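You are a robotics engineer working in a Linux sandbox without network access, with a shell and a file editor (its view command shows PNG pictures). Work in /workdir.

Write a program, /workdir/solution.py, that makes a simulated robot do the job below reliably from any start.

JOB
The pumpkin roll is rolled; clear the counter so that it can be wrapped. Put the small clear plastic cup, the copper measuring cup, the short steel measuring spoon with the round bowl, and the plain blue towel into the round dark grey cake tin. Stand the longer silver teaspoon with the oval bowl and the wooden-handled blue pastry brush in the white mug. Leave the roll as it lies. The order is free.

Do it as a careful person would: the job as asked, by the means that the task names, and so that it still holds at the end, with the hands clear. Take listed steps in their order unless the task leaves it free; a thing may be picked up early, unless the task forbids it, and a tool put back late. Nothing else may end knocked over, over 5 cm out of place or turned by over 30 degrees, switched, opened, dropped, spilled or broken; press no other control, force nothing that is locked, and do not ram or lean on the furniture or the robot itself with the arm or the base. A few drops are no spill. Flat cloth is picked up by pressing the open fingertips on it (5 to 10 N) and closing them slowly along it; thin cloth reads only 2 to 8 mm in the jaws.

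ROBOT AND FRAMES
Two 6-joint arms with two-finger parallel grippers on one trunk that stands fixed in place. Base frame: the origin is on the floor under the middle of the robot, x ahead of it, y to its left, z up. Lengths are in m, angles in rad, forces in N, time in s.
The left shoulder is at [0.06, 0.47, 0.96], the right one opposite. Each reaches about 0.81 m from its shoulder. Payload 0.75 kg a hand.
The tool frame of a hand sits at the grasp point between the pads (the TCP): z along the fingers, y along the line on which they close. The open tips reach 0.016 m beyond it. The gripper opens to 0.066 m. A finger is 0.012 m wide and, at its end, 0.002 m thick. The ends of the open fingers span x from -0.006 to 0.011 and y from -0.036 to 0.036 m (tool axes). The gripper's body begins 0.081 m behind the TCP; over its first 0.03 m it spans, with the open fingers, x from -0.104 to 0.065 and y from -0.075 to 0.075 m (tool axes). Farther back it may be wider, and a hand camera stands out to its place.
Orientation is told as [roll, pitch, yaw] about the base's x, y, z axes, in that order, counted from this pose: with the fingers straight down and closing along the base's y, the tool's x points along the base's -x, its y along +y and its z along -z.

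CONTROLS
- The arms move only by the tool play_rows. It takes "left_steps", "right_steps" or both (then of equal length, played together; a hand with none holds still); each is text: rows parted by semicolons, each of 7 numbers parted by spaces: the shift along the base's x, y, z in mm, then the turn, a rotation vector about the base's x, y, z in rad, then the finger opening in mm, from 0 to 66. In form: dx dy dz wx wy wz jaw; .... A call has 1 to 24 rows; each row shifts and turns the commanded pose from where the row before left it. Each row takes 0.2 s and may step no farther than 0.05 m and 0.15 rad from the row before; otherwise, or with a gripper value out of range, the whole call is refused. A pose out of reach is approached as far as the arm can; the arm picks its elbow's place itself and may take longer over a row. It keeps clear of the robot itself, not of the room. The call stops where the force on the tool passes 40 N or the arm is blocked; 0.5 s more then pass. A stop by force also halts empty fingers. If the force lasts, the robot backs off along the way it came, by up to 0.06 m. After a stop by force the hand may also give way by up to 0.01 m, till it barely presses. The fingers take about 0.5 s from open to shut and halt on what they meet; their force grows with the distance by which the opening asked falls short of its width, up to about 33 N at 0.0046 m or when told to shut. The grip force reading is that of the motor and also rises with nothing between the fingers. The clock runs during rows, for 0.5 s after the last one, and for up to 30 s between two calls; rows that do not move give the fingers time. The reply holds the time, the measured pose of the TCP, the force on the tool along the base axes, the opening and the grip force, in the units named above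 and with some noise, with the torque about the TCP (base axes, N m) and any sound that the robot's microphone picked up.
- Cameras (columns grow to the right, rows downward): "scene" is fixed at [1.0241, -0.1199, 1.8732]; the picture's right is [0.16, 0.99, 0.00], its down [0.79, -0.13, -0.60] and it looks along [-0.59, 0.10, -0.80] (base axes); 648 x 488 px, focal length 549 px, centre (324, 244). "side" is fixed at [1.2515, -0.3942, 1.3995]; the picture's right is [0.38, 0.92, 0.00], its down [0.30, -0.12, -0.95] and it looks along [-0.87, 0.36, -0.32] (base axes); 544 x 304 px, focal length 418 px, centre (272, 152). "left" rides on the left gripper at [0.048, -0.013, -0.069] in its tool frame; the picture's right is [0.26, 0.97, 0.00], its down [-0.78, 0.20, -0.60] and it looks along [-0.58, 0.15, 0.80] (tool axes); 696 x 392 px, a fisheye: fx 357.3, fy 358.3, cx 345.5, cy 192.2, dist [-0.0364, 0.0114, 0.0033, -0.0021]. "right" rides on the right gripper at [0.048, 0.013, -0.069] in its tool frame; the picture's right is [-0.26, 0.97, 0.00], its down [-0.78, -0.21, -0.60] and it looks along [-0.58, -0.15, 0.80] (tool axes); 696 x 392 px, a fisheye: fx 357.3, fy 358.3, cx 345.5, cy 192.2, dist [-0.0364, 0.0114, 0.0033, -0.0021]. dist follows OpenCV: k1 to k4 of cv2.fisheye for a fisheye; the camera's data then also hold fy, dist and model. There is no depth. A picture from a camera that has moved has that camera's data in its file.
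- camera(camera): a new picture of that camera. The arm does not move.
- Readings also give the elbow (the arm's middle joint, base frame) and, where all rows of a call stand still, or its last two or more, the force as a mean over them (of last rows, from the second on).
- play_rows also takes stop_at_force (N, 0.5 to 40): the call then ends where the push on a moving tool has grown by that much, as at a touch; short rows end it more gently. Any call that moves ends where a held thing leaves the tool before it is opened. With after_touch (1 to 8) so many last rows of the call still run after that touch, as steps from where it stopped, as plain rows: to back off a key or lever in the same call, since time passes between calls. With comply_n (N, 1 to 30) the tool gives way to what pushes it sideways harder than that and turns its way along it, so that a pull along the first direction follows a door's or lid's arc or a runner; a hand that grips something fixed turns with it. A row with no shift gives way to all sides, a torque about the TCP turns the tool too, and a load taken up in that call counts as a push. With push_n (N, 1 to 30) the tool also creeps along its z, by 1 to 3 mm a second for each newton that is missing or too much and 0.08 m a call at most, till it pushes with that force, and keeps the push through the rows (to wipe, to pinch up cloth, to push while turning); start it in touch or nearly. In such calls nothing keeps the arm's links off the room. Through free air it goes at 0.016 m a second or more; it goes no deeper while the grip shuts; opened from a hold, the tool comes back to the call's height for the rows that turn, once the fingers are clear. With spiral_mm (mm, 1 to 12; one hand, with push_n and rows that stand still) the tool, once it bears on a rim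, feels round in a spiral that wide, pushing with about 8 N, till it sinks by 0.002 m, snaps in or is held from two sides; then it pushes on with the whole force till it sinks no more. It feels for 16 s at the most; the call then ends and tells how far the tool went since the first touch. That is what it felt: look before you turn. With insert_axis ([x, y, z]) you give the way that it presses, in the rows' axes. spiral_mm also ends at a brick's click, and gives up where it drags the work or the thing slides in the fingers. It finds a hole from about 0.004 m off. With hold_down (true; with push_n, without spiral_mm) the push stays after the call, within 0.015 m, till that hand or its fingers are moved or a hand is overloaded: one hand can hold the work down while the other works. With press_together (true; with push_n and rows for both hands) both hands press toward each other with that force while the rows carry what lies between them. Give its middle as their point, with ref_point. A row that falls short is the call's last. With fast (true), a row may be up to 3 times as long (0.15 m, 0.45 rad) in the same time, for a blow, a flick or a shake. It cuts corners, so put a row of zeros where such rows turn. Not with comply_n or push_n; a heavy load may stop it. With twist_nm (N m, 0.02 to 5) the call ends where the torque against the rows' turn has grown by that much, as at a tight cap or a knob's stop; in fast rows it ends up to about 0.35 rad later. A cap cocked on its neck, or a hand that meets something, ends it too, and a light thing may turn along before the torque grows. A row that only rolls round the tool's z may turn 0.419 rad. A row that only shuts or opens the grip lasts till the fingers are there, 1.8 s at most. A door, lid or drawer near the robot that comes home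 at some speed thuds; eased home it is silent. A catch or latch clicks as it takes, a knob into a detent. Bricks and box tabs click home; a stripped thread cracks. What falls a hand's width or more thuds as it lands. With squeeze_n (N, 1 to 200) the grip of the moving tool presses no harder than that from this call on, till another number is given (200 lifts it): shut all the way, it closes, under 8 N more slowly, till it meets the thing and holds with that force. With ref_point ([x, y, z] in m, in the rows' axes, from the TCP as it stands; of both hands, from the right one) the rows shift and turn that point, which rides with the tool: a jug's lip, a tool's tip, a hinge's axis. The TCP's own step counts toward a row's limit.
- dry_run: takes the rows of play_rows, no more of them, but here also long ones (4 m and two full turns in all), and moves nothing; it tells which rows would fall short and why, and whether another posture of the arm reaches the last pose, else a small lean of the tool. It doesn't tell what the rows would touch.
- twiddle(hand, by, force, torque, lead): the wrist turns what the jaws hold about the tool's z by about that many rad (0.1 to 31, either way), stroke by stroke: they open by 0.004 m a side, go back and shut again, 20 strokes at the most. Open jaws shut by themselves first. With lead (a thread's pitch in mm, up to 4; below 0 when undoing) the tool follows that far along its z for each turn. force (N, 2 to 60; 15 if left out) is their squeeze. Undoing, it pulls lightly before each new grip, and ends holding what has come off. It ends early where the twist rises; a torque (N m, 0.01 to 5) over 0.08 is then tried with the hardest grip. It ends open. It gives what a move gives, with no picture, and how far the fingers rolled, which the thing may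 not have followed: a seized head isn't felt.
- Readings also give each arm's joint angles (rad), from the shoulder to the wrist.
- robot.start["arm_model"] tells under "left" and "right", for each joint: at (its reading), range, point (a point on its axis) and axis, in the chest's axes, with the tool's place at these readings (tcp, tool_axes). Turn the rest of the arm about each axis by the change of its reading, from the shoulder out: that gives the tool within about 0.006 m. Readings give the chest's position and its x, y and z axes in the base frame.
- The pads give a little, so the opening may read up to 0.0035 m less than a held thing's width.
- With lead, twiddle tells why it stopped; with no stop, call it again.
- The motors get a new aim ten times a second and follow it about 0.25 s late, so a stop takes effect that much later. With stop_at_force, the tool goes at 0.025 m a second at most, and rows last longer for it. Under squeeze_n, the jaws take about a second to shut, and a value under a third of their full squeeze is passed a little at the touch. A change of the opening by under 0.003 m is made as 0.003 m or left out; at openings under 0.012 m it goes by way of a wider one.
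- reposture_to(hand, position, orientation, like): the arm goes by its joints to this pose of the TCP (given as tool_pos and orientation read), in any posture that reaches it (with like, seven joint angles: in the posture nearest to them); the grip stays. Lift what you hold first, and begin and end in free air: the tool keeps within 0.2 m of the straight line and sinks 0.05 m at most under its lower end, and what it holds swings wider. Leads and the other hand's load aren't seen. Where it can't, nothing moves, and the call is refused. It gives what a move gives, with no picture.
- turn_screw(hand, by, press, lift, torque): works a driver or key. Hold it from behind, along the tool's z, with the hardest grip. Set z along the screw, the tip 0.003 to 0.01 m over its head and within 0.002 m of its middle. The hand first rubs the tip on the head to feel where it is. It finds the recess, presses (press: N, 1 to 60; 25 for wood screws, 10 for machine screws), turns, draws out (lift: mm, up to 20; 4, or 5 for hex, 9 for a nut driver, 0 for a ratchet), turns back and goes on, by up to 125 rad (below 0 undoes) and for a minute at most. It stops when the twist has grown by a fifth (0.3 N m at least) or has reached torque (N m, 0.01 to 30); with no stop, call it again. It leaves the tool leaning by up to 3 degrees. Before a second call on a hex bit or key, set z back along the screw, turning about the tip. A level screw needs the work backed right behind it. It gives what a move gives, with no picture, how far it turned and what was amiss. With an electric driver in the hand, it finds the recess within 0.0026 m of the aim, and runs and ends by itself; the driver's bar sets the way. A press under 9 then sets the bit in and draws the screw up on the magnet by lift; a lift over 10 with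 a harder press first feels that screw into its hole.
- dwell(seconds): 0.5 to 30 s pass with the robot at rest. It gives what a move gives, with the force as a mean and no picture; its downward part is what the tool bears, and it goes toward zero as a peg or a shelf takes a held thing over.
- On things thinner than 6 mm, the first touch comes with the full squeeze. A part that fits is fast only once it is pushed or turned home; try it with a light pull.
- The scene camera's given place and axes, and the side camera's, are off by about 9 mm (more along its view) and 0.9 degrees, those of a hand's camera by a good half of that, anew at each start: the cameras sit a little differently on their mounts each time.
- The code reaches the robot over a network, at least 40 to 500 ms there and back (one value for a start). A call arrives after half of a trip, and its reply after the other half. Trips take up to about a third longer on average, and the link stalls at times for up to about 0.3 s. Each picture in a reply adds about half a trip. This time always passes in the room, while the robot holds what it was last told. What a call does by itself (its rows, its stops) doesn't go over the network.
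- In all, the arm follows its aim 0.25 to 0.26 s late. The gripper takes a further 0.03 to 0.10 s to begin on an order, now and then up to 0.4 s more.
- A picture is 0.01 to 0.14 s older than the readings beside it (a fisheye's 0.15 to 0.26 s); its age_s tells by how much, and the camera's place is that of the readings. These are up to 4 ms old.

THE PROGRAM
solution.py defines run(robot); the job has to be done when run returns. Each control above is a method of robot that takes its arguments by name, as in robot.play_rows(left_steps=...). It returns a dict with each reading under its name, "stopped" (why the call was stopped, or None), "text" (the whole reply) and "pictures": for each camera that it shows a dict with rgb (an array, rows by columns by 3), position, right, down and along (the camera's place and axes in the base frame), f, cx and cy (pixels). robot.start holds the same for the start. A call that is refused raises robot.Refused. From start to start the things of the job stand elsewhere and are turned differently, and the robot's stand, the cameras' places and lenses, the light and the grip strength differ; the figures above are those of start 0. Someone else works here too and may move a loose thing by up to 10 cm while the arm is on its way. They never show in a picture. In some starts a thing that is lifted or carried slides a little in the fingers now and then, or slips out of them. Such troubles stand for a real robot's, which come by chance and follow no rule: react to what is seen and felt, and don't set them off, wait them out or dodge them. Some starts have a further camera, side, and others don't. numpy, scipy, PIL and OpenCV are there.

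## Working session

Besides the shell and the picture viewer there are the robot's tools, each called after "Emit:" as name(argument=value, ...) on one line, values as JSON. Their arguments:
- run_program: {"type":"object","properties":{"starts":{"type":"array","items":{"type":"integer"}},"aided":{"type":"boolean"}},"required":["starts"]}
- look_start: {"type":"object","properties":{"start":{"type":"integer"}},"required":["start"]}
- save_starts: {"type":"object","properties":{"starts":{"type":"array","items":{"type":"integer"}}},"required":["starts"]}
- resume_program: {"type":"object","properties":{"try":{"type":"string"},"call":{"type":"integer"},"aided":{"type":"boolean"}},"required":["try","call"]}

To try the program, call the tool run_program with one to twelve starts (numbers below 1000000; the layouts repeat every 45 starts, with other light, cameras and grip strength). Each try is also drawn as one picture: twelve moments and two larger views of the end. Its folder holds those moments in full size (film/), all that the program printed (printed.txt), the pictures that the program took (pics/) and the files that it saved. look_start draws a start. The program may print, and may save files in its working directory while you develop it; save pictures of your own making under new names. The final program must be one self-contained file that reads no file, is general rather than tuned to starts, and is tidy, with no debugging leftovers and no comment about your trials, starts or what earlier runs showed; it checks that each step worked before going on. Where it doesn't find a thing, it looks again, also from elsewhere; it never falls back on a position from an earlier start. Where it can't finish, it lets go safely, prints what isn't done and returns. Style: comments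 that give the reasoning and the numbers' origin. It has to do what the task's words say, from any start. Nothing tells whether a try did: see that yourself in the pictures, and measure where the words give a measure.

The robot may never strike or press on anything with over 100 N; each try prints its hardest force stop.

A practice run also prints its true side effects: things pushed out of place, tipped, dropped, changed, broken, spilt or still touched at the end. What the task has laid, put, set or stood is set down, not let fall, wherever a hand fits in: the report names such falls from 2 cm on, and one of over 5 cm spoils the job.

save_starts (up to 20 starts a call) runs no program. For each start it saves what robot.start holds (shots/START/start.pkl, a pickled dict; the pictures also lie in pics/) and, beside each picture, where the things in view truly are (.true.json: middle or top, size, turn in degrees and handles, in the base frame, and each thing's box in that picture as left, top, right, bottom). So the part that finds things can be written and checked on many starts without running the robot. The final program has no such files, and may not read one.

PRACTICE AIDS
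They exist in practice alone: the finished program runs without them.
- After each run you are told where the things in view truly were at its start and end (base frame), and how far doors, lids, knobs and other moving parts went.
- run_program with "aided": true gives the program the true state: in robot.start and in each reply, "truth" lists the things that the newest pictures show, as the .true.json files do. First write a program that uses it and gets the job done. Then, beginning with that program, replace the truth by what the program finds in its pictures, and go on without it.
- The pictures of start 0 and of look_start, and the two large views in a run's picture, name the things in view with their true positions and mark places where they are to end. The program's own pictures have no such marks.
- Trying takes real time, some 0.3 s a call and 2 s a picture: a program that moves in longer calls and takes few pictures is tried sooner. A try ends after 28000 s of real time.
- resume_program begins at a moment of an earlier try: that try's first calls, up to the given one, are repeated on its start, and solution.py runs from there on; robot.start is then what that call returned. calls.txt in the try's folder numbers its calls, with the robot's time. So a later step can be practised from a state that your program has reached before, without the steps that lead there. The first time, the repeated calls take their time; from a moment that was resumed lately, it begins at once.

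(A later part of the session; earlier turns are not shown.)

```bash
cd /workdir && ls -la . src exp && wc -l src/*.py && cat src/a_head.py src/b_kin.py
```

```text
.:
total 160
drwxr-xr-x  8 agent agent  4096 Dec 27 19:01 .
drwxr-xr-x 22 root  root   4096 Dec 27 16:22 ..
-rw-r--r--  1 agent agent   888 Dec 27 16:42 common.py
-rw-r--r--  1 agent agent   939 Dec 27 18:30 dev.py
-rw-r--r--  1 agent agent   638 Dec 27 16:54 doreg.py
drwxr-xr-x  2 agent agent  4096 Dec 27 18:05 exp
-rw-r--r--  1 agent agent  2973 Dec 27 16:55 fitk.py
-rw-r--r--  1 agent agent  1754 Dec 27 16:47 geo.py
-rw-r--r--  1 agent agent   442 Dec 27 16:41 mont.py
drwxr-xr-x  2 agent agent  4096 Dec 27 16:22 pics
-rw-r--r--  1 agent agent  5019 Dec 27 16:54 reg.py
drwxr-xr-x 24 agent agent  4096 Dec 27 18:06 runs
drwxr-xr-x 42 agent agent  4096 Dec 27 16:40 shots
-rw-r--r--  1 agent agent 39323 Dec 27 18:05 solution.py
drwxr-xr-x  2 agent agent  4096 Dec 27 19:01 src
drwxr-xr-x  3 agent agent  4096 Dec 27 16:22 start0
-rw-r--r--  1 agent agent  1144 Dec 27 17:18 t_cal.py
-rw-r--r--  1 agent agent   909 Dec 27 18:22 t_close.py
-rw-r--r--  1 agent agent   942 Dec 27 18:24 t_clut.py
-rw-r--r--  1 agent agent  1340 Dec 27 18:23 t_col.py
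-rw-r--r--  1 agent agent   961 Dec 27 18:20 t_dbg.py
-rw-r--r--  1 agent agent  1134 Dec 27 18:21 t_find.py
-rw-r--r--  1 agent agent   444 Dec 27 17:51 t_hand.py
-rw-r--r--  1 agent agent  1244 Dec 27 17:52 t_hand2.py
-rw-r--r--  1 agent agent  1076 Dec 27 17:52 t_hand3.py
-rw-r--r--  1 agent agent  2684 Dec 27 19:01 t_plan.py
-rw-r--r--  1 agent agent  1526 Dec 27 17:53 t_shape.py
-rw-r--r--  1 agent agent  1445 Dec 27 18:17 t_stat.py
-rw-r--r--  1 agent agent   291 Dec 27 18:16 t_v.py
-rw-r--r--  1 agent agent   685 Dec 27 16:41 tab.py

exp:
total 56
drwxr-xr-x 2 agent agent 4096 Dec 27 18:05 .
drwxr-xr-x 8 agent agent 4096 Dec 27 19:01 ..
-rw-r--r-- 1 agent agent 1301 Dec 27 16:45 e1.py
-rw-r--r-- 1 agent agent 1795 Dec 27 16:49 e2.py
-rw-r--r-- 1 agent agent 1450 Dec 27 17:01 e3.py
-rw-r--r-- 1 agent agent 1739 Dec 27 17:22 e4.py
-rw-r--r-- 1 agent agent 4278 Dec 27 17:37 e5.py
-rw-r--r-- 1 agent agent 3649 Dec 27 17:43 e6.py
-rw-r--r-- 1 agent agent 2389 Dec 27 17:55 e7.py
-rw-r--r-- 1 agent agent 4263 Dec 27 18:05 e8.py
-rw-r--r-- 1 agent agent 2018 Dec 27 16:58 kin.py
-rw-r--r-- 1 agent agent 2060 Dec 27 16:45 lib0.py

src:
total 84
drwxr-xr-x 2 agent agent  4096 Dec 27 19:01 .
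drwxr-xr-x 8 agent agent  4096 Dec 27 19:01 ..
-rw-r--r-- 1 agent agent  2059 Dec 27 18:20 a_head.py
-rw-r--r-- 1 agent agent  3654 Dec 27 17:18 b_kin.py
-rw-r--r-- 1 agent agent 12860 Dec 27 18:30 c_cam.py
-rw-r--r-- 1 agent agent  1750 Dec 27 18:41 d_hand.py
-rw-r--r-- 1 agent agent  6369 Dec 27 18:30 e_arm.py
-rw-r--r-- 1 agent agent  6232 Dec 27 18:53 f_things.py
-rw-r--r-- 1 agent agent 11322 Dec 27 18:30 g_see.py
-rw-r--r-- 1 agent agent  5249 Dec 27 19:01 h_route.py
-rw-r--r-- 1 agent agent 11937 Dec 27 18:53 i_plan.py
   74 src/a_head.py
   80 src/b_kin.py
  267 src/c_cam.py
   36 src/d_hand.py
  123 src/e_arm.py
  126 src/f_things.py
  207 src/g_see.py
  106 src/h_route.py
  227 src/i_plan.py
 1246 total
"""Clear the counter: two cups, the measuring spoon and the towel go into the cake tin,
the teaspoon and the pastry brush are stood in the mug.

Lengths are in m, angles in rad; a pose is a pair (position, rotation matrix).
"""
import copy
from functools import cached_property

import cv2
import numpy as np
from scipy.spatial import cKDTree
from scipy.spatial.transform import Rotation

TOP = 0.91                      # height of a standard counter; the calibration takes up the rest
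UP = np.array([0.0, 0.0, 1.0])
DOWN = np.diag([-1.0, 1.0, -1.0])   # tool axes at roll = pitch = yaw = 0
deg = np.radians


class Trouble(Exception):
    """A step did not work; the caller looks again and retries."""


# ---------------------------------------------------------------- geometry

def rot(vector):
    return Rotation.from_rotvec(vector).as_matrix()


def rotvec(matrix):
    return Rotation.from_matrix(matrix).as_rotvec()


def about(axis, angle):
    """Rotations about x, y or z (axis 0, 1, 2) for an array of angles."""
    angle = np.asarray(angle, float)
    i, j = (axis + 1) % 3, (axis + 2) % 3
    m = np.zeros(angle.shape + (3, 3))
    m[..., axis, axis] = 1
    m[..., i, i] = m[..., j, j] = np.cos(angle)
    m[..., j, i] = np.sin(angle)
    m[..., i, j] = -m[..., j, i]
    return m


def apply(matrix, vector):
    return np.einsum('...ij,...j->...i', matrix, vector)


def inverse(matrix):
    return np.swapaxes(matrix, -1, -2)


def unit(vector):
    return vector / np.linalg.norm(vector, axis=-1, keepdims=True)


def heading(angle):
    angle = np.asarray(angle, float)
    return np.stack([np.cos(angle), np.sin(angle), np.zeros(angle.shape)], -1)


def wrap(angle):
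    return (angle + np.pi) % (2 * np.pi) - np.pi


def tool_axes(azimuth, tilt, roll=0.0):
    """Fingers leaning from straight down by `tilt` toward `azimuth`, rolled about themselves."""
    return about(2, azimuth) @ about(1, -np.asarray(tilt)) @ about(2, roll) @ DOWN


def combinations(*lists):
    return [a.ravel() for a in np.meshgrid(*lists, indexing='ij')]


# ---------------------------------------------------------------- kinematics

# Links and joint ranges, as robot.start["arm_model"] tells them.
UPPER_ARM, FOREARM, HAND = 0.3059, 0.300, 0.1997
CRANK = 0.1963                  # the elbow lies this far off the upper arm's zero direction
SHOULDER = {'left': np.array([0.06, 0.47, 0.96]), 'right': np.array([0.06, -0.47, 0.96])}
MIRROR = {'left': np.array([-1.0, 1, 1, -1, 1, -1]), 'right': np.ones(6)}
# Inside the true ranges by 0.1 rad; the elbow and the wrist also stay 0.3 rad from straight,
# where the arm's own solver could switch to another posture.
LOW = np.array([-2.0, -1.7, CRANK + 0.3, -2.2, 0.3, -2.95])
HIGH = np.array([2.0, 1.12, 3.0, 2.2, 2.1, 2.95])


def forward(q):
    """Elbow, wrist and TCP from the shoulder, and the tool's axes, for arrays of joint angles."""
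    waist = about(2, q[..., 0])
    forearm = waist @ about(1, q[..., 1] + q[..., 2])
    axes = forearm @ about(2, q[..., 3]) @ about(1, q[..., 4]) @ about(2, q[..., 5])
    elbow = UPPER_ARM * (waist @ about(1, q[..., 1] + CRANK))[..., 2]
    wrist = elbow + FOREARM * forearm[..., 2]
    return elbow, wrist, wrist + HAND * axes[..., 2], axes


def backward(tcp, axes):
    """Elbow-up joint angles for TCPs given from the shoulder; out of reach the elbow is straight."""
    x, y, z = np.moveaxis(tcp - HAND * axes[..., 2], -1, 0)
    cosine = (x * x + y * y + z * z - UPPER_ARM ** 2 - FOREARM ** 2) / (2 * UPPER_ARM * FOREARM)
    bend = np.arccos(np.clip(cosine, -1, 1))
    waist = np.arctan2(y, x)
    lean = (np.arctan2(np.hypot(x, y), z)
            - np.arctan2(FOREARM * np.sin(bend), UPPER_ARM + FOREARM * np.cos(bend)))
    m = inverse(about(2, waist) @ about(1, lean + bend)) @ axes
    return np.stack([waist, lean - CRANK, bend + CRANK, np.arctan2(m[..., 1, 2], m[..., 0, 2]),
                     np.arccos(np.clip(m[..., 2, 2], -1, 1)),
                     np.arctan2(m[..., 2, 1], -m[..., 2, 0])], -1)


def slack(q):
    """How far the tightest joint is from its limit; negative where the pose is out of reach."""
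    return np.minimum(q - LOW, HIGH - q).min(-1)


class Kinematics:
    """Where an arm truly is. `errors` holds what the calibration finds: six joint offsets,
    shift and turn of the arm's base, shift and turn of the camera on the hand."""

    # Expected sizes: the task names 2 to 6 degrees at the hand (mostly the light wrist joints)
    # and about 5 mm and half a degree for the camera's mount.
    SPREAD = np.array([.012, .008, .008, .035, .035, .035] + [.002] * 3 + [.007] * 3
                      + [.004] * 3 + [.006] * 3)

    def __init__(self, side):
        self.side = side
        self.errors = np.zeros(18)

    def joints(self, reply):
        return np.array(reply[self.side + '_joint angles'])[[0, 1, 3, 4, 5, 6]] * MIRROR[self.side]

    def nominal(self, q):
        """The tool's pose as the robot itself reckons it."""
        _, _, tcp, axes = forward(q)
        return SHOULDER[self.side] + tcp, axes

    def chain(self, q, errors=None):
        """True elbow, wrist, TCP and tool axes at these joint readings."""
        e = self.errors if errors is None else errors
        base, turn = SHOULDER[self.side] + e[6:9], rot(e[9:12])
        *points, axes = forward(q + e[:6])
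        return *(base + point @ turn.T for point in points), turn @ axes

    def pose(self, q):
        return self.chain(q)[2:]

    def solve(self, tcp, axes):
        """Joint readings at which the tool truly has this pose."""
        e = self.errors
        turn = rot(e[9:12])
        return backward((tcp - SHOULDER[self.side] - e[6:9]) @ turn, turn.T @ axes) - e[:6]
```

```bash
cd /workdir && cat src/c_cam.py src/d_hand.py src/e_arm.py
```

```text
# ---------------------------------------------------------------- pictures

class View:
    """One picture with its lens and, after calibration, its true pose. `arm` carries the camera;
    `screens` are hulls of what stood in its way."""

    def __init__(self, picture, arm=None, screens=()):
        self.rgb, self.screens = picture['rgb'], screens
        self.focal = np.array([picture['f'], picture.get('fy', picture['f'])])
        self.centre = np.array([picture['cx'], picture['cy']])
        self.dist = np.array(picture['dist']) if picture.get('model') == 'fisheye' else None
        u, _, vt = np.linalg.svd(np.array([picture['right'], picture['down'], picture['along']]).T)
        self.mount = np.array(picture['position'], float), u @ vt
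        self.arm = arm
        if arm:
            self.q, self.opening = arm.q.copy(), arm.opening
            tcp, axes = arm.nominal(self.q)
            self.mount = (self.mount[0] - tcp) @ axes, axes.T @ self.mount[1]
        self.nudge = np.zeros(6)        # shift and turn of this one picture
        self.place()

    def pose_with(self, errors):
        position, axes = self.mount
        if self.arm:
            _, _, tcp, tool = self.arm.chain(self.q, errors)
            position, axes = tcp + tool @ (position + errors[12:15]), tool @ rot(errors[15:]) @ axes
        return position + self.nudge[:3], rot(self.nudge[3:]) @ axes

    def place(self):
        self.position, self.axes = self.pose_with(self.arm.errors if self.arm else None)

    def stretch(self, angle):
        """The fisheye's radius in the picture over the angle off its axis."""
        a, k = np.minimum(angle, 1.4) ** 2, self.dist
        return 1 + a * (k[0] + a * (k[1] + a * (k[2] + a * k[3])))

    def project(self, points):
        p = (points - self.position) @ self.axes
        if self.dist is None:
            return p[..., :2] / np.maximum(p[..., 2:], 1e-3) * self.focal + self.centre
        radius = np.hypot(p[..., :1], p[..., 1:2]) + 1e-12
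        angle = np.arctan2(radius, p[..., 2:])
        return p[..., :2] * (angle * self.stretch(angle) / radius) * self.focal + self.centre

    def rays(self, pixels):
        """Unit directions in the camera's own axes."""
        p = (pixels - self.centre) / self.focal
        if self.dist is None:
            return unit(np.concatenate([p, np.ones_like(p[..., :1])], -1))
        radius = np.linalg.norm(p, axis=-1, keepdims=True) + 1e-12
        angle = radius
        for _ in range(6):
            angle = radius / self.stretch(angle)
        return np.concatenate([p * np.sin(angle) / radius, np.cos(angle)], -1)

    def cover(self, parts):
        """The mask of the pixels that these convex clusters of points cover."""
        mask = np.zeros(self.rgb.shape[:2], np.uint8)
        for part in parts:
            if ((part - self.position) @ self.axes[:, 2]).min() > 0:
                fill_hull(mask, self.project(part))
        return mask

    @cached_property
    def colours(self):
        return colours(self)

    @cached_property
    def clear(self):
        return self.unblocked() & (1 - self.cover(self.screens))

    def unblocked(self):
        """The mask of the pixels that show the room, not the hand's own fingers."""
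        mask = np.zeros(self.rgb.shape[:2], np.uint8)
        if self.arm:
            tcp, axes = self.arm.pose(self.q)
            fingers = tcp + finger_points(self.opening, np.linspace(.016, -.072, 23)) @ axes.T
            mask = self.cover(finger[i:i + 2].reshape(-1, 3) for i in range(22)
                              for finger in fingers.reshape(2, 23, 6, 3))
            # The lens leaves the corners black.
            mask |= cv2.circle(np.ones_like(mask), tuple(self.centre.astype(int)), 365, 0, -1)
        return cv2.erode(1 - mask, np.ones((11, 11)), borderValue=0)


def fill_hull(image, pixels, value=1):
    corners = np.round(np.clip(pixels, -4000, 4000) * 16).astype(np.int32)
    cv2.fillConvexPoly(image, cv2.convexHull(corners), value, cv2.LINE_8, 4)


class Grid:
    """A map of part of the counter from above: rows run along x, columns along y."""

    COARSE = 8      # pixel places are smooth, so they are worked out for every eighth cell only

    def __init__(self, low, high, cell=0.001):
        self.low, self.cell = np.array(low[:2], float), cell
        size = (np.array(high[:2]) - self.low) / cell / self.COARSE
        self.shape = tuple(int(n) * self.COARSE for n in np.ceil(size))

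    def points(self, z=TOP, every=1):
        x, y = (self.low[i] + (np.arange(0, self.shape[i], every) + (every - 1) / 2) * self.cell
                for i in (0, 1))
        return np.stack(np.broadcast_arrays(x[:, None], y[None], z), -1)

    def at(self, index, z=TOP):
        xy = self.low + np.asarray(index) * self.cell
        return np.concatenate([xy, np.full(xy.shape[:-1] + (1,), z)], -1)

    def index(self, points):
        return (points[..., :2] - self.low) / self.cell

    def enlarge(self, coarse):
        return cv2.resize(coarse.astype(np.float32), self.shape[::-1])

    def pixels(self, view, z=TOP):
        return self.enlarge(view.project(self.points(z, self.COARSE)))

    def footprint(self, view, z=TOP):
        """The length on the counter that one pixel of the view covers."""
        square = ((self.points(z, self.COARSE) - view.position) ** 2).sum(-1)
        return self.enlarge(square / max(view.position[2] - z, 0.01) / view.focal[0])


def blur(image, sigma):
    return cv2.GaussianBlur(image, (0, 0), sigma)


def masked_blur(image, mask, sigma):
    return blur(image * mask, sigma) / (blur(mask, sigma) + 1e-4)


def sample(image, pixels):
    return cv2.remap(image, pixels, None, cv2.INTER_LINEAR)


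# ---------------------------------------------------------------- calibration

# The counter is speckled and flat. Matching its speckles between pictures ties all cameras
# together, and the hands' pictures then tell the errors of the arms to within a millimetre.

WORK_AREA = (0.2, -0.48), (0.9, 0.8)      # what the two arms reach of the counter, with a margin


def speckles(view, grid):
    """The counter's speckles as this view shows them from above, and where it shows them."""
    rgb = view.rgb.astype(np.float32)
    red, green, blue = cv2.split(blur(rgb, 2))
    light = (red + green + blue) / 3
    beige = (light > 0.5 * np.percentile(light, 90)) & (red >= 0.99 * blue) & (blue > 0.45 * red)
    beige = cv2.erode(beige.astype(np.float32), np.ones((5, 5)), borderValue=0)
    pixels = grid.pixels(view)
    mask = ((sample(beige, pixels) > 0.5) & (grid.footprint(view) < 0.0045)).astype(np.float32)
    per_cell = grid.cell * view.focal[0] / (view.position[2] - TOP)
    grey = sample(blur(np.log(rgb.mean(-1) + 10), max(0.3, 0.3 * per_cell)), pixels)
    # Speckles are 2 to 6 mm across; clipping keeps the edges of things from outweighing them.
    band = (masked_blur(grey, mask, 1.1) - masked_blur(grey, mask, 3)) * mask
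    return np.clip(band / (masked_blur(np.abs(band), mask, 6) + 1e-3), -2.5, 2.5), mask


def match_speckles(first, second, reach, half=16, spacing=20, most=40):
    """Pairs of map cells that show the same patch of counter and agree with one another."""
    (a, mask_a), (b, mask_b) = first, second
    size, rim = (2 * half + 1,) * 2, half + reach + 1
    shared = cv2.blur(mask_a, size) * cv2.blur(mask_b, size)
    spots = np.argwhere(shared[rim:-rim:spacing, rim:-rim:spacing] > 0.7) * spacing + rim
    pairs = []
    for i, j in np.random.default_rng(0).permutation(spots)[:most]:
        score = cv2.matchTemplate(b[i - rim + 1:i + rim, j - rim + 1:j + rim],
                                  a[i - half:i + half + 1, j - half:j + half + 1],
                                  cv2.TM_CCORR_NORMED)
        _, best, _, (v, u) = cv2.minMaxLoc(score)
        if best < 0.4 or min(u, v) == 0 or max(u, v) == 2 * reach:
            continue
        # A parabola through the peak's neighbours gives the fraction of a cell.
        before, after = score[[u - 1, u], [v, v - 1]], score[[u + 1, u], [v, v + 1]]
        peak = (u, v) + (before - after) / (2 * (before + after - 2 * best) - 1e-9)
        score[max(u - 3, 0):u + 4, max(v - 3, 0):v + 4] = 0
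        if score.max() < 0.85 * best:
            pairs.append([(i, j), peak + (i - reach, j - reach)])
    if len(pairs) < 8:
        return None
    here, there = np.array(pairs, np.float32).transpose(1, 0, 2).copy()
    model, agree = cv2.estimateAffine2D(here, there, ransacReprojThreshold=2.5 + reach / 20)
    if model is None or agree.sum() < 8:
        return None
    return here[agree.ravel() > 0], there[agree.ravel() > 0]


def link_terms(a, b, rays_a, rays_b):
    """By what angles b misses the counter points that a sees, the derivative of that by the
    shifts and turns of a and of b, and the points' distances from b."""
    def crossed(v):
        return inverse(np.cross(np.eye(3), v[:, None]))
    slope = rays_a @ a.axes.T
    slope = slope / slope[:, 2:]
    reach = slope * (TOP - a.position[2])
    onto_counter = np.eye(3) - slope[:, :, None] * UP
    offset = a.position + reach - b.position
    distance, toward = np.linalg.norm(offset, axis=1), unit(offset)
    across = (np.eye(3) - toward[:, :, None] * toward[:, None]) / distance[:, None, None]
    seen = rays_b @ b.axes.T
    moved = across @ onto_counter
    derivative = np.concatenate([moved, moved @ crossed(reach), -across, -crossed(seen)], -1)
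    return toward - seen, derivative, distance


def adjust(arms, views, links):
    """Gauss-Newton fit of the arms' errors and the pictures' nudges; gives the median miss."""
    # The scene camera is off by about 9 mm and 0.9 degrees; a hand's picture only by rounding.
    spread = np.concatenate([Kinematics.SPREAD] * len(arms) + [
        np.repeat((.0004, .001) if view.arm else (.008, .012), 3) for view in views])
    ends = np.cumsum([18] * len(arms) + [6] * len(views))
    for step in range(8):
        state = np.concatenate([arm.errors for arm in arms] + [view.nudge for view in views])
        effect = {}
        for view, end in zip(views, ends[len(arms):]):
            effect[view] = np.zeros((6, len(state)))
            effect[view][:, end - 6:end] = np.eye(6)
            for k in range(18 if view.arm else 0):
                position, axes = view.pose_with(view.arm.errors + 1e-6 * np.eye(18)[k])
                effect[view][:, 18 * arms.index(view.arm) + k] = 1e6 * np.r_[
                    position - view.position, rotvec(axes @ view.axes.T)]
        normal, gradient, misses = np.diag(spread ** -2.0), state / spread ** 2, []
        for a, b, rays_a, rays_b in links:
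            residual, derivative, distance = link_terms(a, b, rays_a, rays_b)
            miss = np.linalg.norm(residual, axis=1) * distance
            misses.append(miss)
            # A match is good to 0.5 mm; once the fit is near, wrong ones lose their weight.
            weight = (distance / 0.0005) ** 2 / (1 + (miss / (0.02 if step < 3 else 0.0007)) ** 2)
            weighted = (derivative * weight[:, None, None]).reshape(-1, 12).T
            both = np.vstack([effect[a], effect[b]])
            normal += both.T @ (weighted @ derivative.reshape(-1, 12)) @ both
            gradient += both.T @ (weighted @ residual.ravel())
        parts = np.split(state - np.linalg.solve(normal, gradient), ends[:-1])
        for arm, part in zip(arms, parts):
            arm.errors = part
        for view, part in zip(views, parts[len(arms):]):
            view.nudge = part
            view.place()
    return np.median(np.concatenate(misses))


def calibrate(arms, views):
    """Fit the arms and the scene camera (the first view); tells whether the fit can be trusted."""
    grid = Grid(*WORK_AREA)
    # Uncalibrated pictures are up to 40 mm apart on the counter, fitted ones under 5 mm.
    for reach, partners in (40, 3), (40, 3), (5, 5):
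        maps = [speckles(view, grid) for view in views]
        links, count = [], dict.fromkeys(views, 0)
        for i, a in enumerate(views[1:], 1):
            overlap = [(maps[i][1][::8, ::8] * mask[::8, ::8]).sum() * (j != i)
                       for j, (_, mask) in enumerate(maps)]
            for j in {0, *np.argsort(overlap)[-partners:]} - {i}:
                cells = match_speckles(maps[i], maps[j], reach)
                if cells:
                    b = views[j]
                    links.append((a, b, *(unit(grid.at(c) - v.position) @ v.axes
                                          for v, c in zip((a, b), cells))))
                    count[a] += len(cells[0])
                    count[b] += len(cells[0])
        if not links:
            return False
        miss = adjust(arms, views, links)
    tied = [view.arm for view in views if count[view] >= 30]
    return miss < 0.001 and None in tied and all(tied.count(arm) >= 4 for arm in arms)


# ---------------------------------------------------------------- the hand's shape

OPEN = 0.066


def box(x, y, z, spacing):
    """Points on the faces of a box."""
    axes = [np.linspace(a, b, int(np.ceil((b - a) / spacing)) + 1) for a, b in (x, y, z)]
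    points = np.stack(combinations(*axes), -1)
    return points[((points == points.min(0)) | (points == points.max(0))).any(1)]


# Sections through a finger, measured in pictures of the hand: z, the two edges in x, and the
# inner and outer face in y from the pad.
FINGER = np.array([[.016, -.003, .008, 0, .002], [-.02, -.018, .018, .002, .017],
                   [-.043, -.027, .027, .004, .025], [-.072, -.021, .021, .007, .029]])


def finger_points(opening, heights=(.016, .01, .003, -.005, -.013, -.022, -.032, -.043, -.057)):
    """Points along the edges of both fingers, in tool axes, for one opening or an array of them."""
    z = np.array(heights)
    x0, x1, y0, y1 = (np.interp(-z, -FINGER[:, 0], column) for column in FINGER.T[1:])
    one = np.array([(x, y, z) for x in (x0, (x0 + x1) / 2, x1) for y in (y0, y1)])
    one = one.transpose(2, 0, 1).reshape(-1, 3) + np.multiply.outer(opening, [(0, 0.5, 0)])
    return np.concatenate([one, one * (1, -1, 1)], -2)


def palm_parts(side):
    """The finger rail, the camera, the housing opposite it and the motor, in tool axes."""
    y = -.014 if side == 'left' else .014
    camera = [(x, y + dy, z) for x, z in ((.04, -.08), (.055, -.072), (.063, -.081), (.052, -.092))
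              for dy in (-.008, .008)]
    return [box((-.022, .022), (-.076, .076), (-.107, -.072), .018), np.array(camera),
            box((-.107, -.055), (-.024, .024), (-.14, -.1), .027),
            box((-.03, .03), (-.03, .03), (-.2, -.14), .03)]

# ---------------------------------------------------------------- moving an arm

class Arm(Kinematics):
    """Moves the tool to true poses, making up for the lag of the soft joints."""

    # Measured between command and reading: each joint trails by its friction band.
    BAND = np.array([.003, .016, .007, .003, .004, .004])

    def __init__(self, robot, side):
        super().__init__(side)
        self.robot = robot
        self.palm = np.vstack(palm_parts(side))
        self.jaw = OPEN                 # the opening that is asked for
        self.aim = None                 # the commanded pose, while it is known
        self.sense = np.zeros(6, int)   # the way each joint last turned
        self.trim = np.zeros((3, 6))    # by sense: what the lag model has lately missed
        self.read(robot.start)
        self.goal = self.q              # where the last move was meant to end
        self.lens = View(robot.start['pictures'][side], self)

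    def read(self, reply):
        self.reply = reply
        self.q = self.joints(reply)
        self.opening = reply[self.side + '_opening']

    def lag(self, q, sense):
        """By how much the command has to lead; the arm's weight sags shoulder and elbow."""
        elbow, wrist, tcp, _ = forward(q)
        levers = np.array([elbow, wrist, tcp])[:, :2] @ heading(q[0])[:2]
        sag = 0, levers @ (.026, .03, .014), .006, 0, 0, 0
        return self.BAND * sense + self.trim[sense, range(6)] - sag

    def sync(self):
        """Rows are steps from the commanded pose, which a stop leaves unknown: set it anew."""
        self.sense[:] = 0
        tcp, axes = self.nominal(self.q + self.lag(self.q, self.sense))
        self.read(self.robot.reposture_to(
            hand=self.side, position=tcp.tolist(), like=list(self.reply[self.side + '_joint angles']),
            orientation=Rotation.from_matrix(axes @ DOWN).as_euler('xyz').tolist()))
        self.aim, self.goal = (tcp, axes), self.q

    def play(self, rows, **options):
        """Play rows of (shift, turn, opening); gives the reason if they were stopped."""
        text = ['%.3f %.3f %.3f %.5f %.5f %.5f %.1f' % (*shift * 1000, *turn, jaw * 1000)
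                for shift, turn, jaw in rows]
        for part in np.array_split(text, -(-len(text) // 24)):
            self.read(self.robot.play_rows(**{self.side + '_steps': ';'.join(part)}, **options))
            if self.reply['stopped']:
                self.aim = None
                return self.reply['stopped']
        return None

    def follow(self, path, step=0.035, guard=None, learn=True):
        """Go through joint waypoints at about `step` a row, easing in and out.

        With `guard` the move stops where the force changes by so many newtons. Turning a joint
        round changes the force reading by more than that, so such a move keeps each joint's lead
        and has to go on in the direction of the move before it.
        """
        if self.aim is None:
            self.sync()
        path = densify(np.vstack([self.goal if guard else self.q, path]))
        tcp, axes = self.nominal(path)
        effort = np.maximum(np.linalg.norm(np.diff(tcp, axis=0), axis=1), np.linalg.norm(
            rotvec(axes[1:] @ inverse(axes[:-1])), axis=1) * 0.27)     # 0.13 rad count as 35 mm
        effort = np.r_[0, np.cumsum(effort + 1e-9)]
        speeds = np.r_[0.5, np.ones(int(effort[-1] / step)), 0.6, 0.2]
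        rows, turned, run = [], path[0].copy(), np.zeros(6)
        for mark in np.cumsum(speeds) / speeds.sum() * effort[-1]:
            q = np.array([np.interp(mark, effort, joint) for joint in path.T])
            moving = np.abs(q - turned) > 0.0016        # one count of the encoders
            sense = np.where(moving, np.sign(q - turned), self.sense).astype(int)
            run = np.where(sense == self.sense, run, 0) + moving * np.abs(q - turned)
            turned[moving] = q[moving]
            if not guard:
                self.sense = sense
            aim = self.nominal(q + self.lag(q, self.sense))
            shift, turn = aim[0] - self.aim[0], rotvec(aim[1] @ self.aim[1].T)
            parts = int(max(np.linalg.norm(shift) / 0.049, np.linalg.norm(turn) / 0.148)) + 1
            rows += [(shift / parts, turn / parts, self.jaw)] * parts
            self.aim = aim
        self.goal = path[-1]
        stopped = self.play(rows, **({'stop_at_force': guard} if guard else {}))
        if learn and not guard and not stopped:
            # Joints that were well under way show their true lag.
            missed = np.clip(self.goal - self.q, -0.01, 0.01) * (run > 0.012)
            self.trim[self.sense, range(6)] += 0.6 * missed
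            self.trim = np.clip(self.trim, -0.015, 0.015)
        return stopped

    def line(self, start, tcp, axes=None):
        """Joint waypoints on the straight line from the pose at `start` to this one."""
        here, turned = self.pose(start)
        turn = np.zeros(3) if axes is None else rotvec(axes @ turned.T)
        count = int(max(np.linalg.norm(tcp - here) / 0.01, np.linalg.norm(turn) / 0.05)) + 1
        shares = np.arange(1, count + 1)[:, None] / count
        return self.solve(here + shares * (tcp - here), rot(shares * turn) @ turned)

    def set_jaw(self, opening, **options):
        self.jaw = opening
        return self.play([(np.zeros(3), np.zeros(3), opening)], **options)

    def picture(self, screens=()):
        self.read(self.robot.dwell(seconds=0.8))        # the exposure takes a moment to adapt
        return View(self.robot.camera(camera=self.side)['pictures'][self.side], self, screens)

    def hulls(self):
        """Convex clusters of points that enclose the arm as it stands."""
        elbow, wrist, tcp, axes = self.chain(self.q)
        cube = box(*[(-.045, .045)] * 3, 0.09)
        hand = palm_parts(self.side) + np.split(finger_points(self.opening, (.016, -.043, -.072)), 2)
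        return ([np.vstack([a + cube, b + cube]) for a, b in
                 ((SHOULDER[self.side], elbow), (elbow, wrist), (wrist, tcp - 0.14 * axes[:, 2]))]
                + [tcp + part @ axes.T for part in hand])


def densify(path, step=0.04):
    """Joint waypoints no more than `step` apart."""
    pieces = [np.linspace(a, b, int(np.abs(b - a).max() / step) + 2)[1:]
              for a, b in zip(path, path[1:])]
    return np.vstack([path[:1], *pieces])
```

```bash
cd /workdir && cat src/f_things.py src/g_see.py
```

```text
# ---------------------------------------------------------------- the things of the job

def circle(z, radius, x=0.0, across=None, count=24):
    """A level circle, or an ellipse if `across` gives its half width."""
    return heading(np.arange(count) * 2 * np.pi / count) * (radius, across or radius, 0) + (x, 0, z)


def section(x, width, low, high):
    y = width / 2
    return np.array([(x, -y, low), (x, -y, high), (x, y, high), (x, y, low)])


def spread_out(points, spacing):
    """Points no nearer to one another than `spacing`, each the farthest from those before it,
    so that the first few already outline the shape."""
    chosen, distance = [], np.linalg.norm(points - points.mean(0), axis=1) + 1
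    while distance.max() > spacing:
        chosen.append(points[distance.argmax()])
        distance = np.minimum(distance, np.linalg.norm(points - chosen[-1], axis=1))
    return np.array(chosen)


class Kind:
    """The shape of a thing in its own axes, which start under the middle of its bowl or head,
    with x along its handle. Each part is (colour, outline, outline, ...), lofted between these.
    Each grip is (x, z, width, round): where the fingers take it, by a round body or a flat handle."""

    def __init__(self, name, *parts, rests=(np.eye(3),), grips=(), squeeze=200):
        self.name, self.grips, self.squeeze = name, np.array(grips), squeeze
        self.rests = rests      # the ways it may lie
        self.parts = [(colour, [np.vstack(pair) for pair in zip(outlines, outlines[1:])])
                      for colour, *outlines in parts]
        cloud = []
        for _, *outlines in parts:
            for a, b in zip(outlines, outlines[1:]):
                for outline in np.linspace(a, b, int(np.abs(b - a).max() / 0.004) + 2):
                    after = np.roll(outline, 1, 0)
                    steps = int(np.linalg.norm(after - outline, axis=1).max() / 0.004) + 1
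                    cloud += list(np.linspace(outline, after, steps, endpoint=False))
        self.cloud = spread_out(np.vstack(cloud), 0.0035)
        self.middle = self.parts[0][1][0].mean(0)
        self.radius = np.linalg.norm(self.cloud - self.middle, axis=1).max()
        self.span = self.cloud[:, 0].min(), self.cloud[:, 0].max()
        self.handled = self.span[1] > 1.2 * self.cloud[:, 1].max()
        self.colours = {colour: [hull for same, hulls in self.parts if same == colour for hull in hulls]
                        for colour, _ in self.parts if colour}


def cup_rests(slope):
    """Upside down, upright, or on its side with the tab up or to either side."""
    return [about(0, np.pi), np.eye(3), *about(1, slope - np.pi / 2) @ about(2, [-1.0, 0.0, 1.0])]


# All sizes were measured in calibrated pictures.
TIN_FLOOR, TIN_RIM, TIN_INSIDE = TOP + 0.004, TOP + 0.075, 0.095
MUG_FLOOR, MUG_RIM, MUG_INSIDE = TOP + 0.010, TOP + 0.095, 0.035
TIN = Kind('cake tin', ('dark', circle(0, .098), circle(.075, .103)),
           (None, circle(.004, TIN_INSIDE), circle(.075, .098)))
MUG = Kind('mug', ('pale', circle(0, .038), circle(.095, .039)),
           ('white', circle(.094, .039), circle(.095, .039)),
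           (None, circle(.01, MUG_INSIDE), circle(.095, MUG_INSIDE)),
           ('pale', *(section(0, .013, .023, .031) @ about(1, -turn) * (1.2, 1, 1) + (.039, 0, .053)
                      for turn in np.linspace(0, np.pi, 6))))
CLEAR_CUP = Kind('clear cup', ('grey', circle(0, .017), circle(.033, .023)),
                 ('grey', section(.023, .014, .032, .033), section(.038, .014, .032, .033)),
                 rests=cup_rests(0.18), grips=[(0, .0165, .044, True)], squeeze=8)
COPPER_CUP = Kind('copper cup', ('copper', circle(0, .019), circle(.03, .028)),
                  ('copper', section(.028, .016, .029, .03), section(.046, .016, .029, .03)),
                  rests=cup_rests(0.29), grips=[(0, .015, .054, True)], squeeze=20)
MEASURING_SPOON = Kind('measuring spoon', ('steel', circle(0, .012), circle(.014, .018)),
                       ('steel', section(.018, .009, .011, .013), section(.066, .011, .009, .012)),
                       grips=[(0, .014, .036, True), (.028, .012, .009, False)], squeeze=20)
TEASPOON = Kind('teaspoon', ('steel', circle(.002, .014, 0, .009), circle(.009, .023, 0, .0145)),
                ('steel', section(.023, .005, .009, .011), section(.05, .006, .009, .011),
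                 section(.117, .01, .001, .003)),
                grips=[(x, .008, .007, False) for x in (.034, .04, .06, .08, .09, .1)])
BRUSH = Kind('pastry brush',
             ('blue', section(-.027, .036, 0, .011), section(.027, .036, 0, .011)),
             ('wood', section(.027, .025, .001, .009), section(.08, .017, .001, .009),
              section(.179, .017, .001, .009)),
             grips=[(x, .005, .024 if x < .06 else .018, False) for x in (.045, .055, .08, .105, .13)])


class Thing:
    """A thing of known shape at a pose."""

    def __init__(self, kind, position, axes):
        self.kind, self.position, self.axes = kind, position, axes

    @classmethod
    def lying(cls, kind, spot, yaw, rest=0, level=TOP):
        """With the middle of its first part over `spot`."""
        axes = about(2, yaw) @ kind.rests[rest]
        middle = axes @ kind.middle
        thing = cls(kind, np.r_[spot[:2] - middle[:2], level - (kind.cloud @ axes[2]).min()], axes)
        thing.yaw, thing.rest, thing.level = yaw, rest, level
        return thing

    def shifted(self, shift):
        thing = copy.copy(self)
        thing.position = self.position + shift
        return thing

    def carried(self, tcp, axes):
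        """For a thing given in tool axes: where it is with the tool at this pose."""
        return Thing(self.kind, tcp + axes @ self.position, axes @ self.axes)

    def seen_from(self, tcp, axes):
        return Thing(self.kind, (self.position - tcp) @ axes, axes.T @ self.axes)

    def world(self, points):
        return self.position + points @ self.axes.T

    @property
    def middle(self):
        return self.world(self.kind.middle)

    @property
    def cloud(self):
        return self.world(self.kind.cloud)

    @property
    def hulls(self):
        return [self.world(hull) for _, hulls in self.kind.parts for hull in hulls]



# ---------------------------------------------------------------- finding things

def ramp(value, zero, one):
    return np.clip((value - zero) / (one - zero), 0, 1)


def colours(view):
    """For each colour a picture of how well each pixel has it, from 0 to 1.

    Warmth (log of red over blue) and light (log of brightness) are taken relative to the counter
    nearby, which cancels exposure, colour cast and glare.
    """
    rgb = blur(view.rgb.astype(np.float32), 0.7) + 4
    both = np.dstack([np.log(rgb[..., 0] / rgb[..., 2]), np.log(rgb.mean(-1))])
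    seen = sample(both * view.clear[..., None], Grid(*WORK_AREA, 0.004).pixels(view)).reshape(-1, 2)
    beige = np.vstack([seen[np.abs(seen[:, 0] - 0.65) < 0.45], (0.43, 5.0)])
    counter = np.median(beige[beige[:, 1] > np.percentile(beige[:, 1], 90) - 0.4], 0)
    small = cv2.resize(both - counter.astype(np.float32), None, fx=.25, fy=.25)
    local = np.zeros_like(small)
    for _ in range(3):
        alike = (np.abs(small - local) < (0.07, 0.3)).all(-1).astype(np.float32)
        local = blur(small * alike[..., None], 4) / (blur(alike, 4)[..., None] + 0.03)
    warmth, light = cv2.split(both - counter.astype(np.float32) - cv2.resize(local, rgb.shape[1::-1]))
    # Measured warmth and light: clear cup -0.22, 0; mug -0.24, -0.15; steel -0.22, -0.3;
    # tin -0.29, -0.8; blue under -0.55; wood 0.27, -0.1; copper 0.5, -0.35; floor 0.35, -1.
    blue = ramp(warmth, -0.42, -0.6)
    pale = ramp(warmth, -0.04, -0.2) * (1 - blue)
    not_red = ramp(rgb[..., 1] ** 2 / rgb[..., 0] / rgb[..., 2], 0.6, 0.8)
    return {'blue': blue, 'pale': pale,
            'grey': pale * ramp(light, -0.45, -0.2),
            'white': pale * ramp(light, -0.9, -0.5),
            'steel': pale * ramp(blur(light, 2), -0.85, -0.55),
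            'dark': ramp(warmth, 0, -0.12) * (1 - blue) * ramp(light, 0, -0.35),
            'wood': ramp(warmth, 0.07, 0.22) * ramp(light, -0.6, -0.35),
            'copper': ramp(warmth, 0.15, 0.42) * ramp(light, -1.1, -0.75) * not_red,
            'bare': ramp(np.abs(warmth), 0.16, 0.08) * ramp(blur(light, 2), -0.8, -0.5)}


class Patch:
    """A view redrawn as a plain camera would see it that looks straight at `centre`.

    Each colour is less its mean within `soft`, so that its sum over a silhouette is the contrast
    along the silhouette's edge.
    """

    def __init__(self, view, centre, half, cell, soft, kind, others):
        self.eye, self.soft = view.position, soft / cell
        distance, along = np.linalg.norm(centre - self.eye), unit(centre - self.eye)
        right = unit(np.cross(view.axes[:, 1], along))
        self.axes = np.array([right, np.cross(along, right), along]).T
        self.focal, self.middle = distance / cell, int(half / cell)
        steps = np.arange(-self.middle, self.middle + 1) * cell
        pixels = view.project(centre + steps[:, None] * right + steps[:, None, None] * self.axes[:, 1])
        pixels = pixels.astype(np.float32)
        self.clear = sample(view.clear, pixels)
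        for hull in (hull for thing in others for hull in thing.hulls):
            if ((hull - self.eye) @ along).min() > 0.01:
                fill_hull(self.clear, self.project(hull), 0)
        self.clear = cv2.erode(self.clear, np.ones((3, 3))).astype(np.float32)
        self.contrast = {}
        for colour in kind.colours:
            image = sample(view.colours[colour], pixels)
            self.contrast[colour] = (image - masked_blur(image, self.clear, self.soft)) * self.clear
        # A pixel that covers 1.5 mm of the thing counts half as much as a fine one.
        self.weight = 1 / (1 + (distance / view.focal[0] / 0.0015) ** 2)

    def project(self, points):
        p = (points - self.eye) @ self.axes
        return p[..., :2] / p[..., 2:] * self.focal + self.middle

    def match(self, thing, shifts):
        """The contrast along the thing's edge for each shift, and what it would be at best in
        the part that can be seen and in all of it."""
        moves = self.project(thing.middle + shifts) - self.project(thing.middle)
        pad, found, best = int(np.abs(moves).max()) + 2, 0, np.zeros(2)
        for colour, hulls in thing.kind.colours.items():
            outlines = [self.project(thing.world(hull)) for hull in hulls]
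            corners = np.clip(np.vstack(outlines), pad, 2 * self.middle - pad - 1).astype(int)
            (left, top), (right, bottom) = corners.min(0), corners.max(0) + 2
            shape = np.zeros((bottom - top, right - left), np.float32)
            for outline in outlines:
                fill_hull(shape, outline - (left, top))
            sums = cv2.matchTemplate(self.contrast[colour][top - pad:bottom + pad, left - pad:right + pad],
                                     shape, cv2.TM_CCORR)
            found += sample(sums, (moves + pad).astype(np.float32)[None])[0]
            edge = shape * (1 - cv2.GaussianBlur(shape, (0, 0), self.soft, borderType=cv2.BORDER_CONSTANT))
            best += (edge * self.clear[top:bottom, left:right]).sum(), edge.sum()
        return self.weight * found, self.weight * best


def fit(poses, shifts, views, others, cell):
    """Of these poses of a thing, each with each shift, the one that the views bear out best.

    Its `score` is 1 for a perfect edge; `seen` is how many whole, sharp views' worth tell of it.
    """
    kind, centre = poses[0].kind, poses[0].middle
    half = 1.3 * kind.radius + np.abs(shifts).max() + 0.015
    patches = [Patch(view, centre, half, cell, 0.004, kind, others) for view in views]
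    best, most = None, -np.inf
    for pose in poses:
        found, (visible, whole) = (sum(terms) for terms in zip(*(p.match(pose, shifts) for p in patches)))
        whole /= sum(patch.weight for patch in patches)
        # A stretch of edge speaks for the pose if it has more than a fifth of the full contrast.
        if found.max() - 0.2 * visible > most:
            best, most = pose.shifted(shifts[found.argmax()]), found.max() - 0.2 * visible
            best.score, best.seen = found.max() / (visible + 0.15 * whole), visible / whole
    return best


def plane(first, second, reach, step):
    """Shifts along two directions."""
    steps = np.arange(-reach, reach + step / 2, step)
    return np.stack(combinations(steps, steps), -1) @ np.array([first, second])


def showing(views, spot, count=4):
    """The views that show this spot best."""
    around = spot + plane(*np.eye(3)[:2], 0.02, 0.01)
    worth = [visibility(view, view.clear, around).mean() * unit(view.position - spot)[2]
             / (1 + (np.linalg.norm(view.position - spot) / view.focal[0] / 0.0015) ** 2)
             for view in views]
    return [views[i] for i in np.argsort(worth)[::-1][:count] if worth[i] > 0.02]


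def refit(thing, views, others):
    """A lying thing's pose from a guess that is good to a few millimetres; None if out of sight."""
    views = showing(views, thing.cloud.mean(0))
    if not views:
        return None
    turns = np.arange(-5, 6) * 0.002 / thing.kind.radius * thing.kind.handled
    poses = [Thing.lying(thing.kind, thing.middle, thing.yaw + turn, thing.rest, thing.level)
             for turn in np.unique(turns)]
    return fit(poses, plane(*np.eye(3)[:2], 0.006, 0.0005), views, others, 0.001)


def colour_map(colour, views, others, grid, height):
    """How well the views agree on this colour at this height, and their weight, as maps."""
    total = weights = 0
    for view in views:
        clear = view.clear & (1 - view.cover(hull for thing in others for hull in thing.hulls))
        pixels = grid.pixels(view, height)
        weight = sample(clear, pixels) / (1 + (grid.footprint(view, height) / 0.0015) ** 2)
        total, weights = total + weight * sample(view.colours[colour], pixels), weights + weight
    return (total / (weights + 1e-3)).astype(np.float32), weights


def search(kind, views, others, level=TOP, near=None, most=8):
    """The likeliest places of a thing on the counter, or within reach of `near`."""
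    grid = Grid(*(WORK_AREA if near is None else (near - 0.14, near + 0.14)), 0.002)
    colour, (head, *_) = kind.parts[0]
    size = np.ptp(head, axis=0)
    image, weights = colour_map(colour, views, others, grid, level + max(size[2] / 2, size[2] - 0.015))
    # Blobs as large as the thing's bowl or head.
    sigma, mask = size[:2].mean() / 3 / grid.cell, (weights > 0.05).astype(np.float32)
    blobs = (blur(image * mask, sigma) - masked_blur(image, mask, 2 * sigma) * blur(mask, sigma))
    blobs *= blur((weights / (weights + 0.2)).astype(np.float32), sigma)
    peaks = np.argwhere((blobs == cv2.dilate(blobs, np.ones((11, 11)))) & (blobs > 0.02))
    yaws = np.arange(0, 2 * np.pi if kind.handled else 0.01, min(0.014 / kind.radius, 0.3))
    found = []
    for spot in grid.at(sorted(peaks, key=lambda peak: -blobs[tuple(peak)])[:most]).reshape(-1, 3):
        poses = [Thing.lying(kind, spot, yaw, rest, level)
                 for rest in range(len(kind.rests)) for yaw in yaws]
        shown = showing(views, poses[0].middle)
        if shown:
            rough = fit(poses, plane(*np.eye(3)[:2], 0.004 + size[0] / 4, 0.002), shown, others, 0.002)
            found.append(refit(rough, views, others) or rough)
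    return sorted(found, key=lambda thing: -thing.score)


def find_towel(views, others):
    """Points on the largest blue patch of the counter; None if there is none of a towel's size."""
    grid = Grid(*WORK_AREA, 0.002)
    image, weights = colour_map('blue', views, others, grid, TOP + 0.004)
    blue = cv2.morphologyEx(np.uint8((image > 0.6) & (weights > 0.03)), cv2.MORPH_OPEN, np.ones((7, 7)))
    _, labels = cv2.connectedComponents(blue)
    sizes = np.bincount(labels.ravel(), blue.ravel()) * grid.cell ** 2
    # Even crumpled it covers twice the 20 square centimetres of the brush's head.
    return grid.at(np.argwhere(labels == sizes.argmax())) if sizes.max() > 0.004 else None


class Counter:
    """Where the counter is bare, and a cloud of points over whatever else stands on it."""

    def __init__(self, views, known=()):
        self.grid = grid = Grid((0.2, -0.9), (1.0, 1.0), 0.008)
        masks = [view.clear & (blur(view.colours['bare'], 2) > 0.7) for view in views]

        def free(z):
            """Some camera sees bare counter through this point."""
            return np.any([visibility(view, mask, grid.points(z)) for view, mask in zip(views, masks)], 0)

        ours = np.zeros(grid.shape, np.uint8)
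        for cloud in known:
            fill_hull(ours, grid.index(cloud)[:, ::-1])
        ours = cv2.dilate(ours, np.ones((5, 5))) > 0
        bare = colour_map('bare', views, (), grid, TOP)[0] > 0.6
        self.bare = cv2.erode(np.uint8(bare), np.ones((5, 5)), borderValue=0) > 0   # 16 mm inside
        # What is not bare before the counter's edge is the floor; the edge is within easy reach.
        taken = np.uint8(~(bare | ours) & ((np.cumsum(bare, 0) > 1) | (grid.points()[..., 0] > 0.55)))
        layers = []
        for z in TOP + np.arange(0.01, 0.4, 0.015):
            # Anything under 24 mm across is a groove, a hole or a speck.
            taken = cv2.morphologyEx(taken & ~free(z), cv2.MORPH_OPEN, np.ones((3, 3)))
            layers.append(grid.at(np.argwhere(taken), z))
        self.cloud = np.vstack(layers)
```

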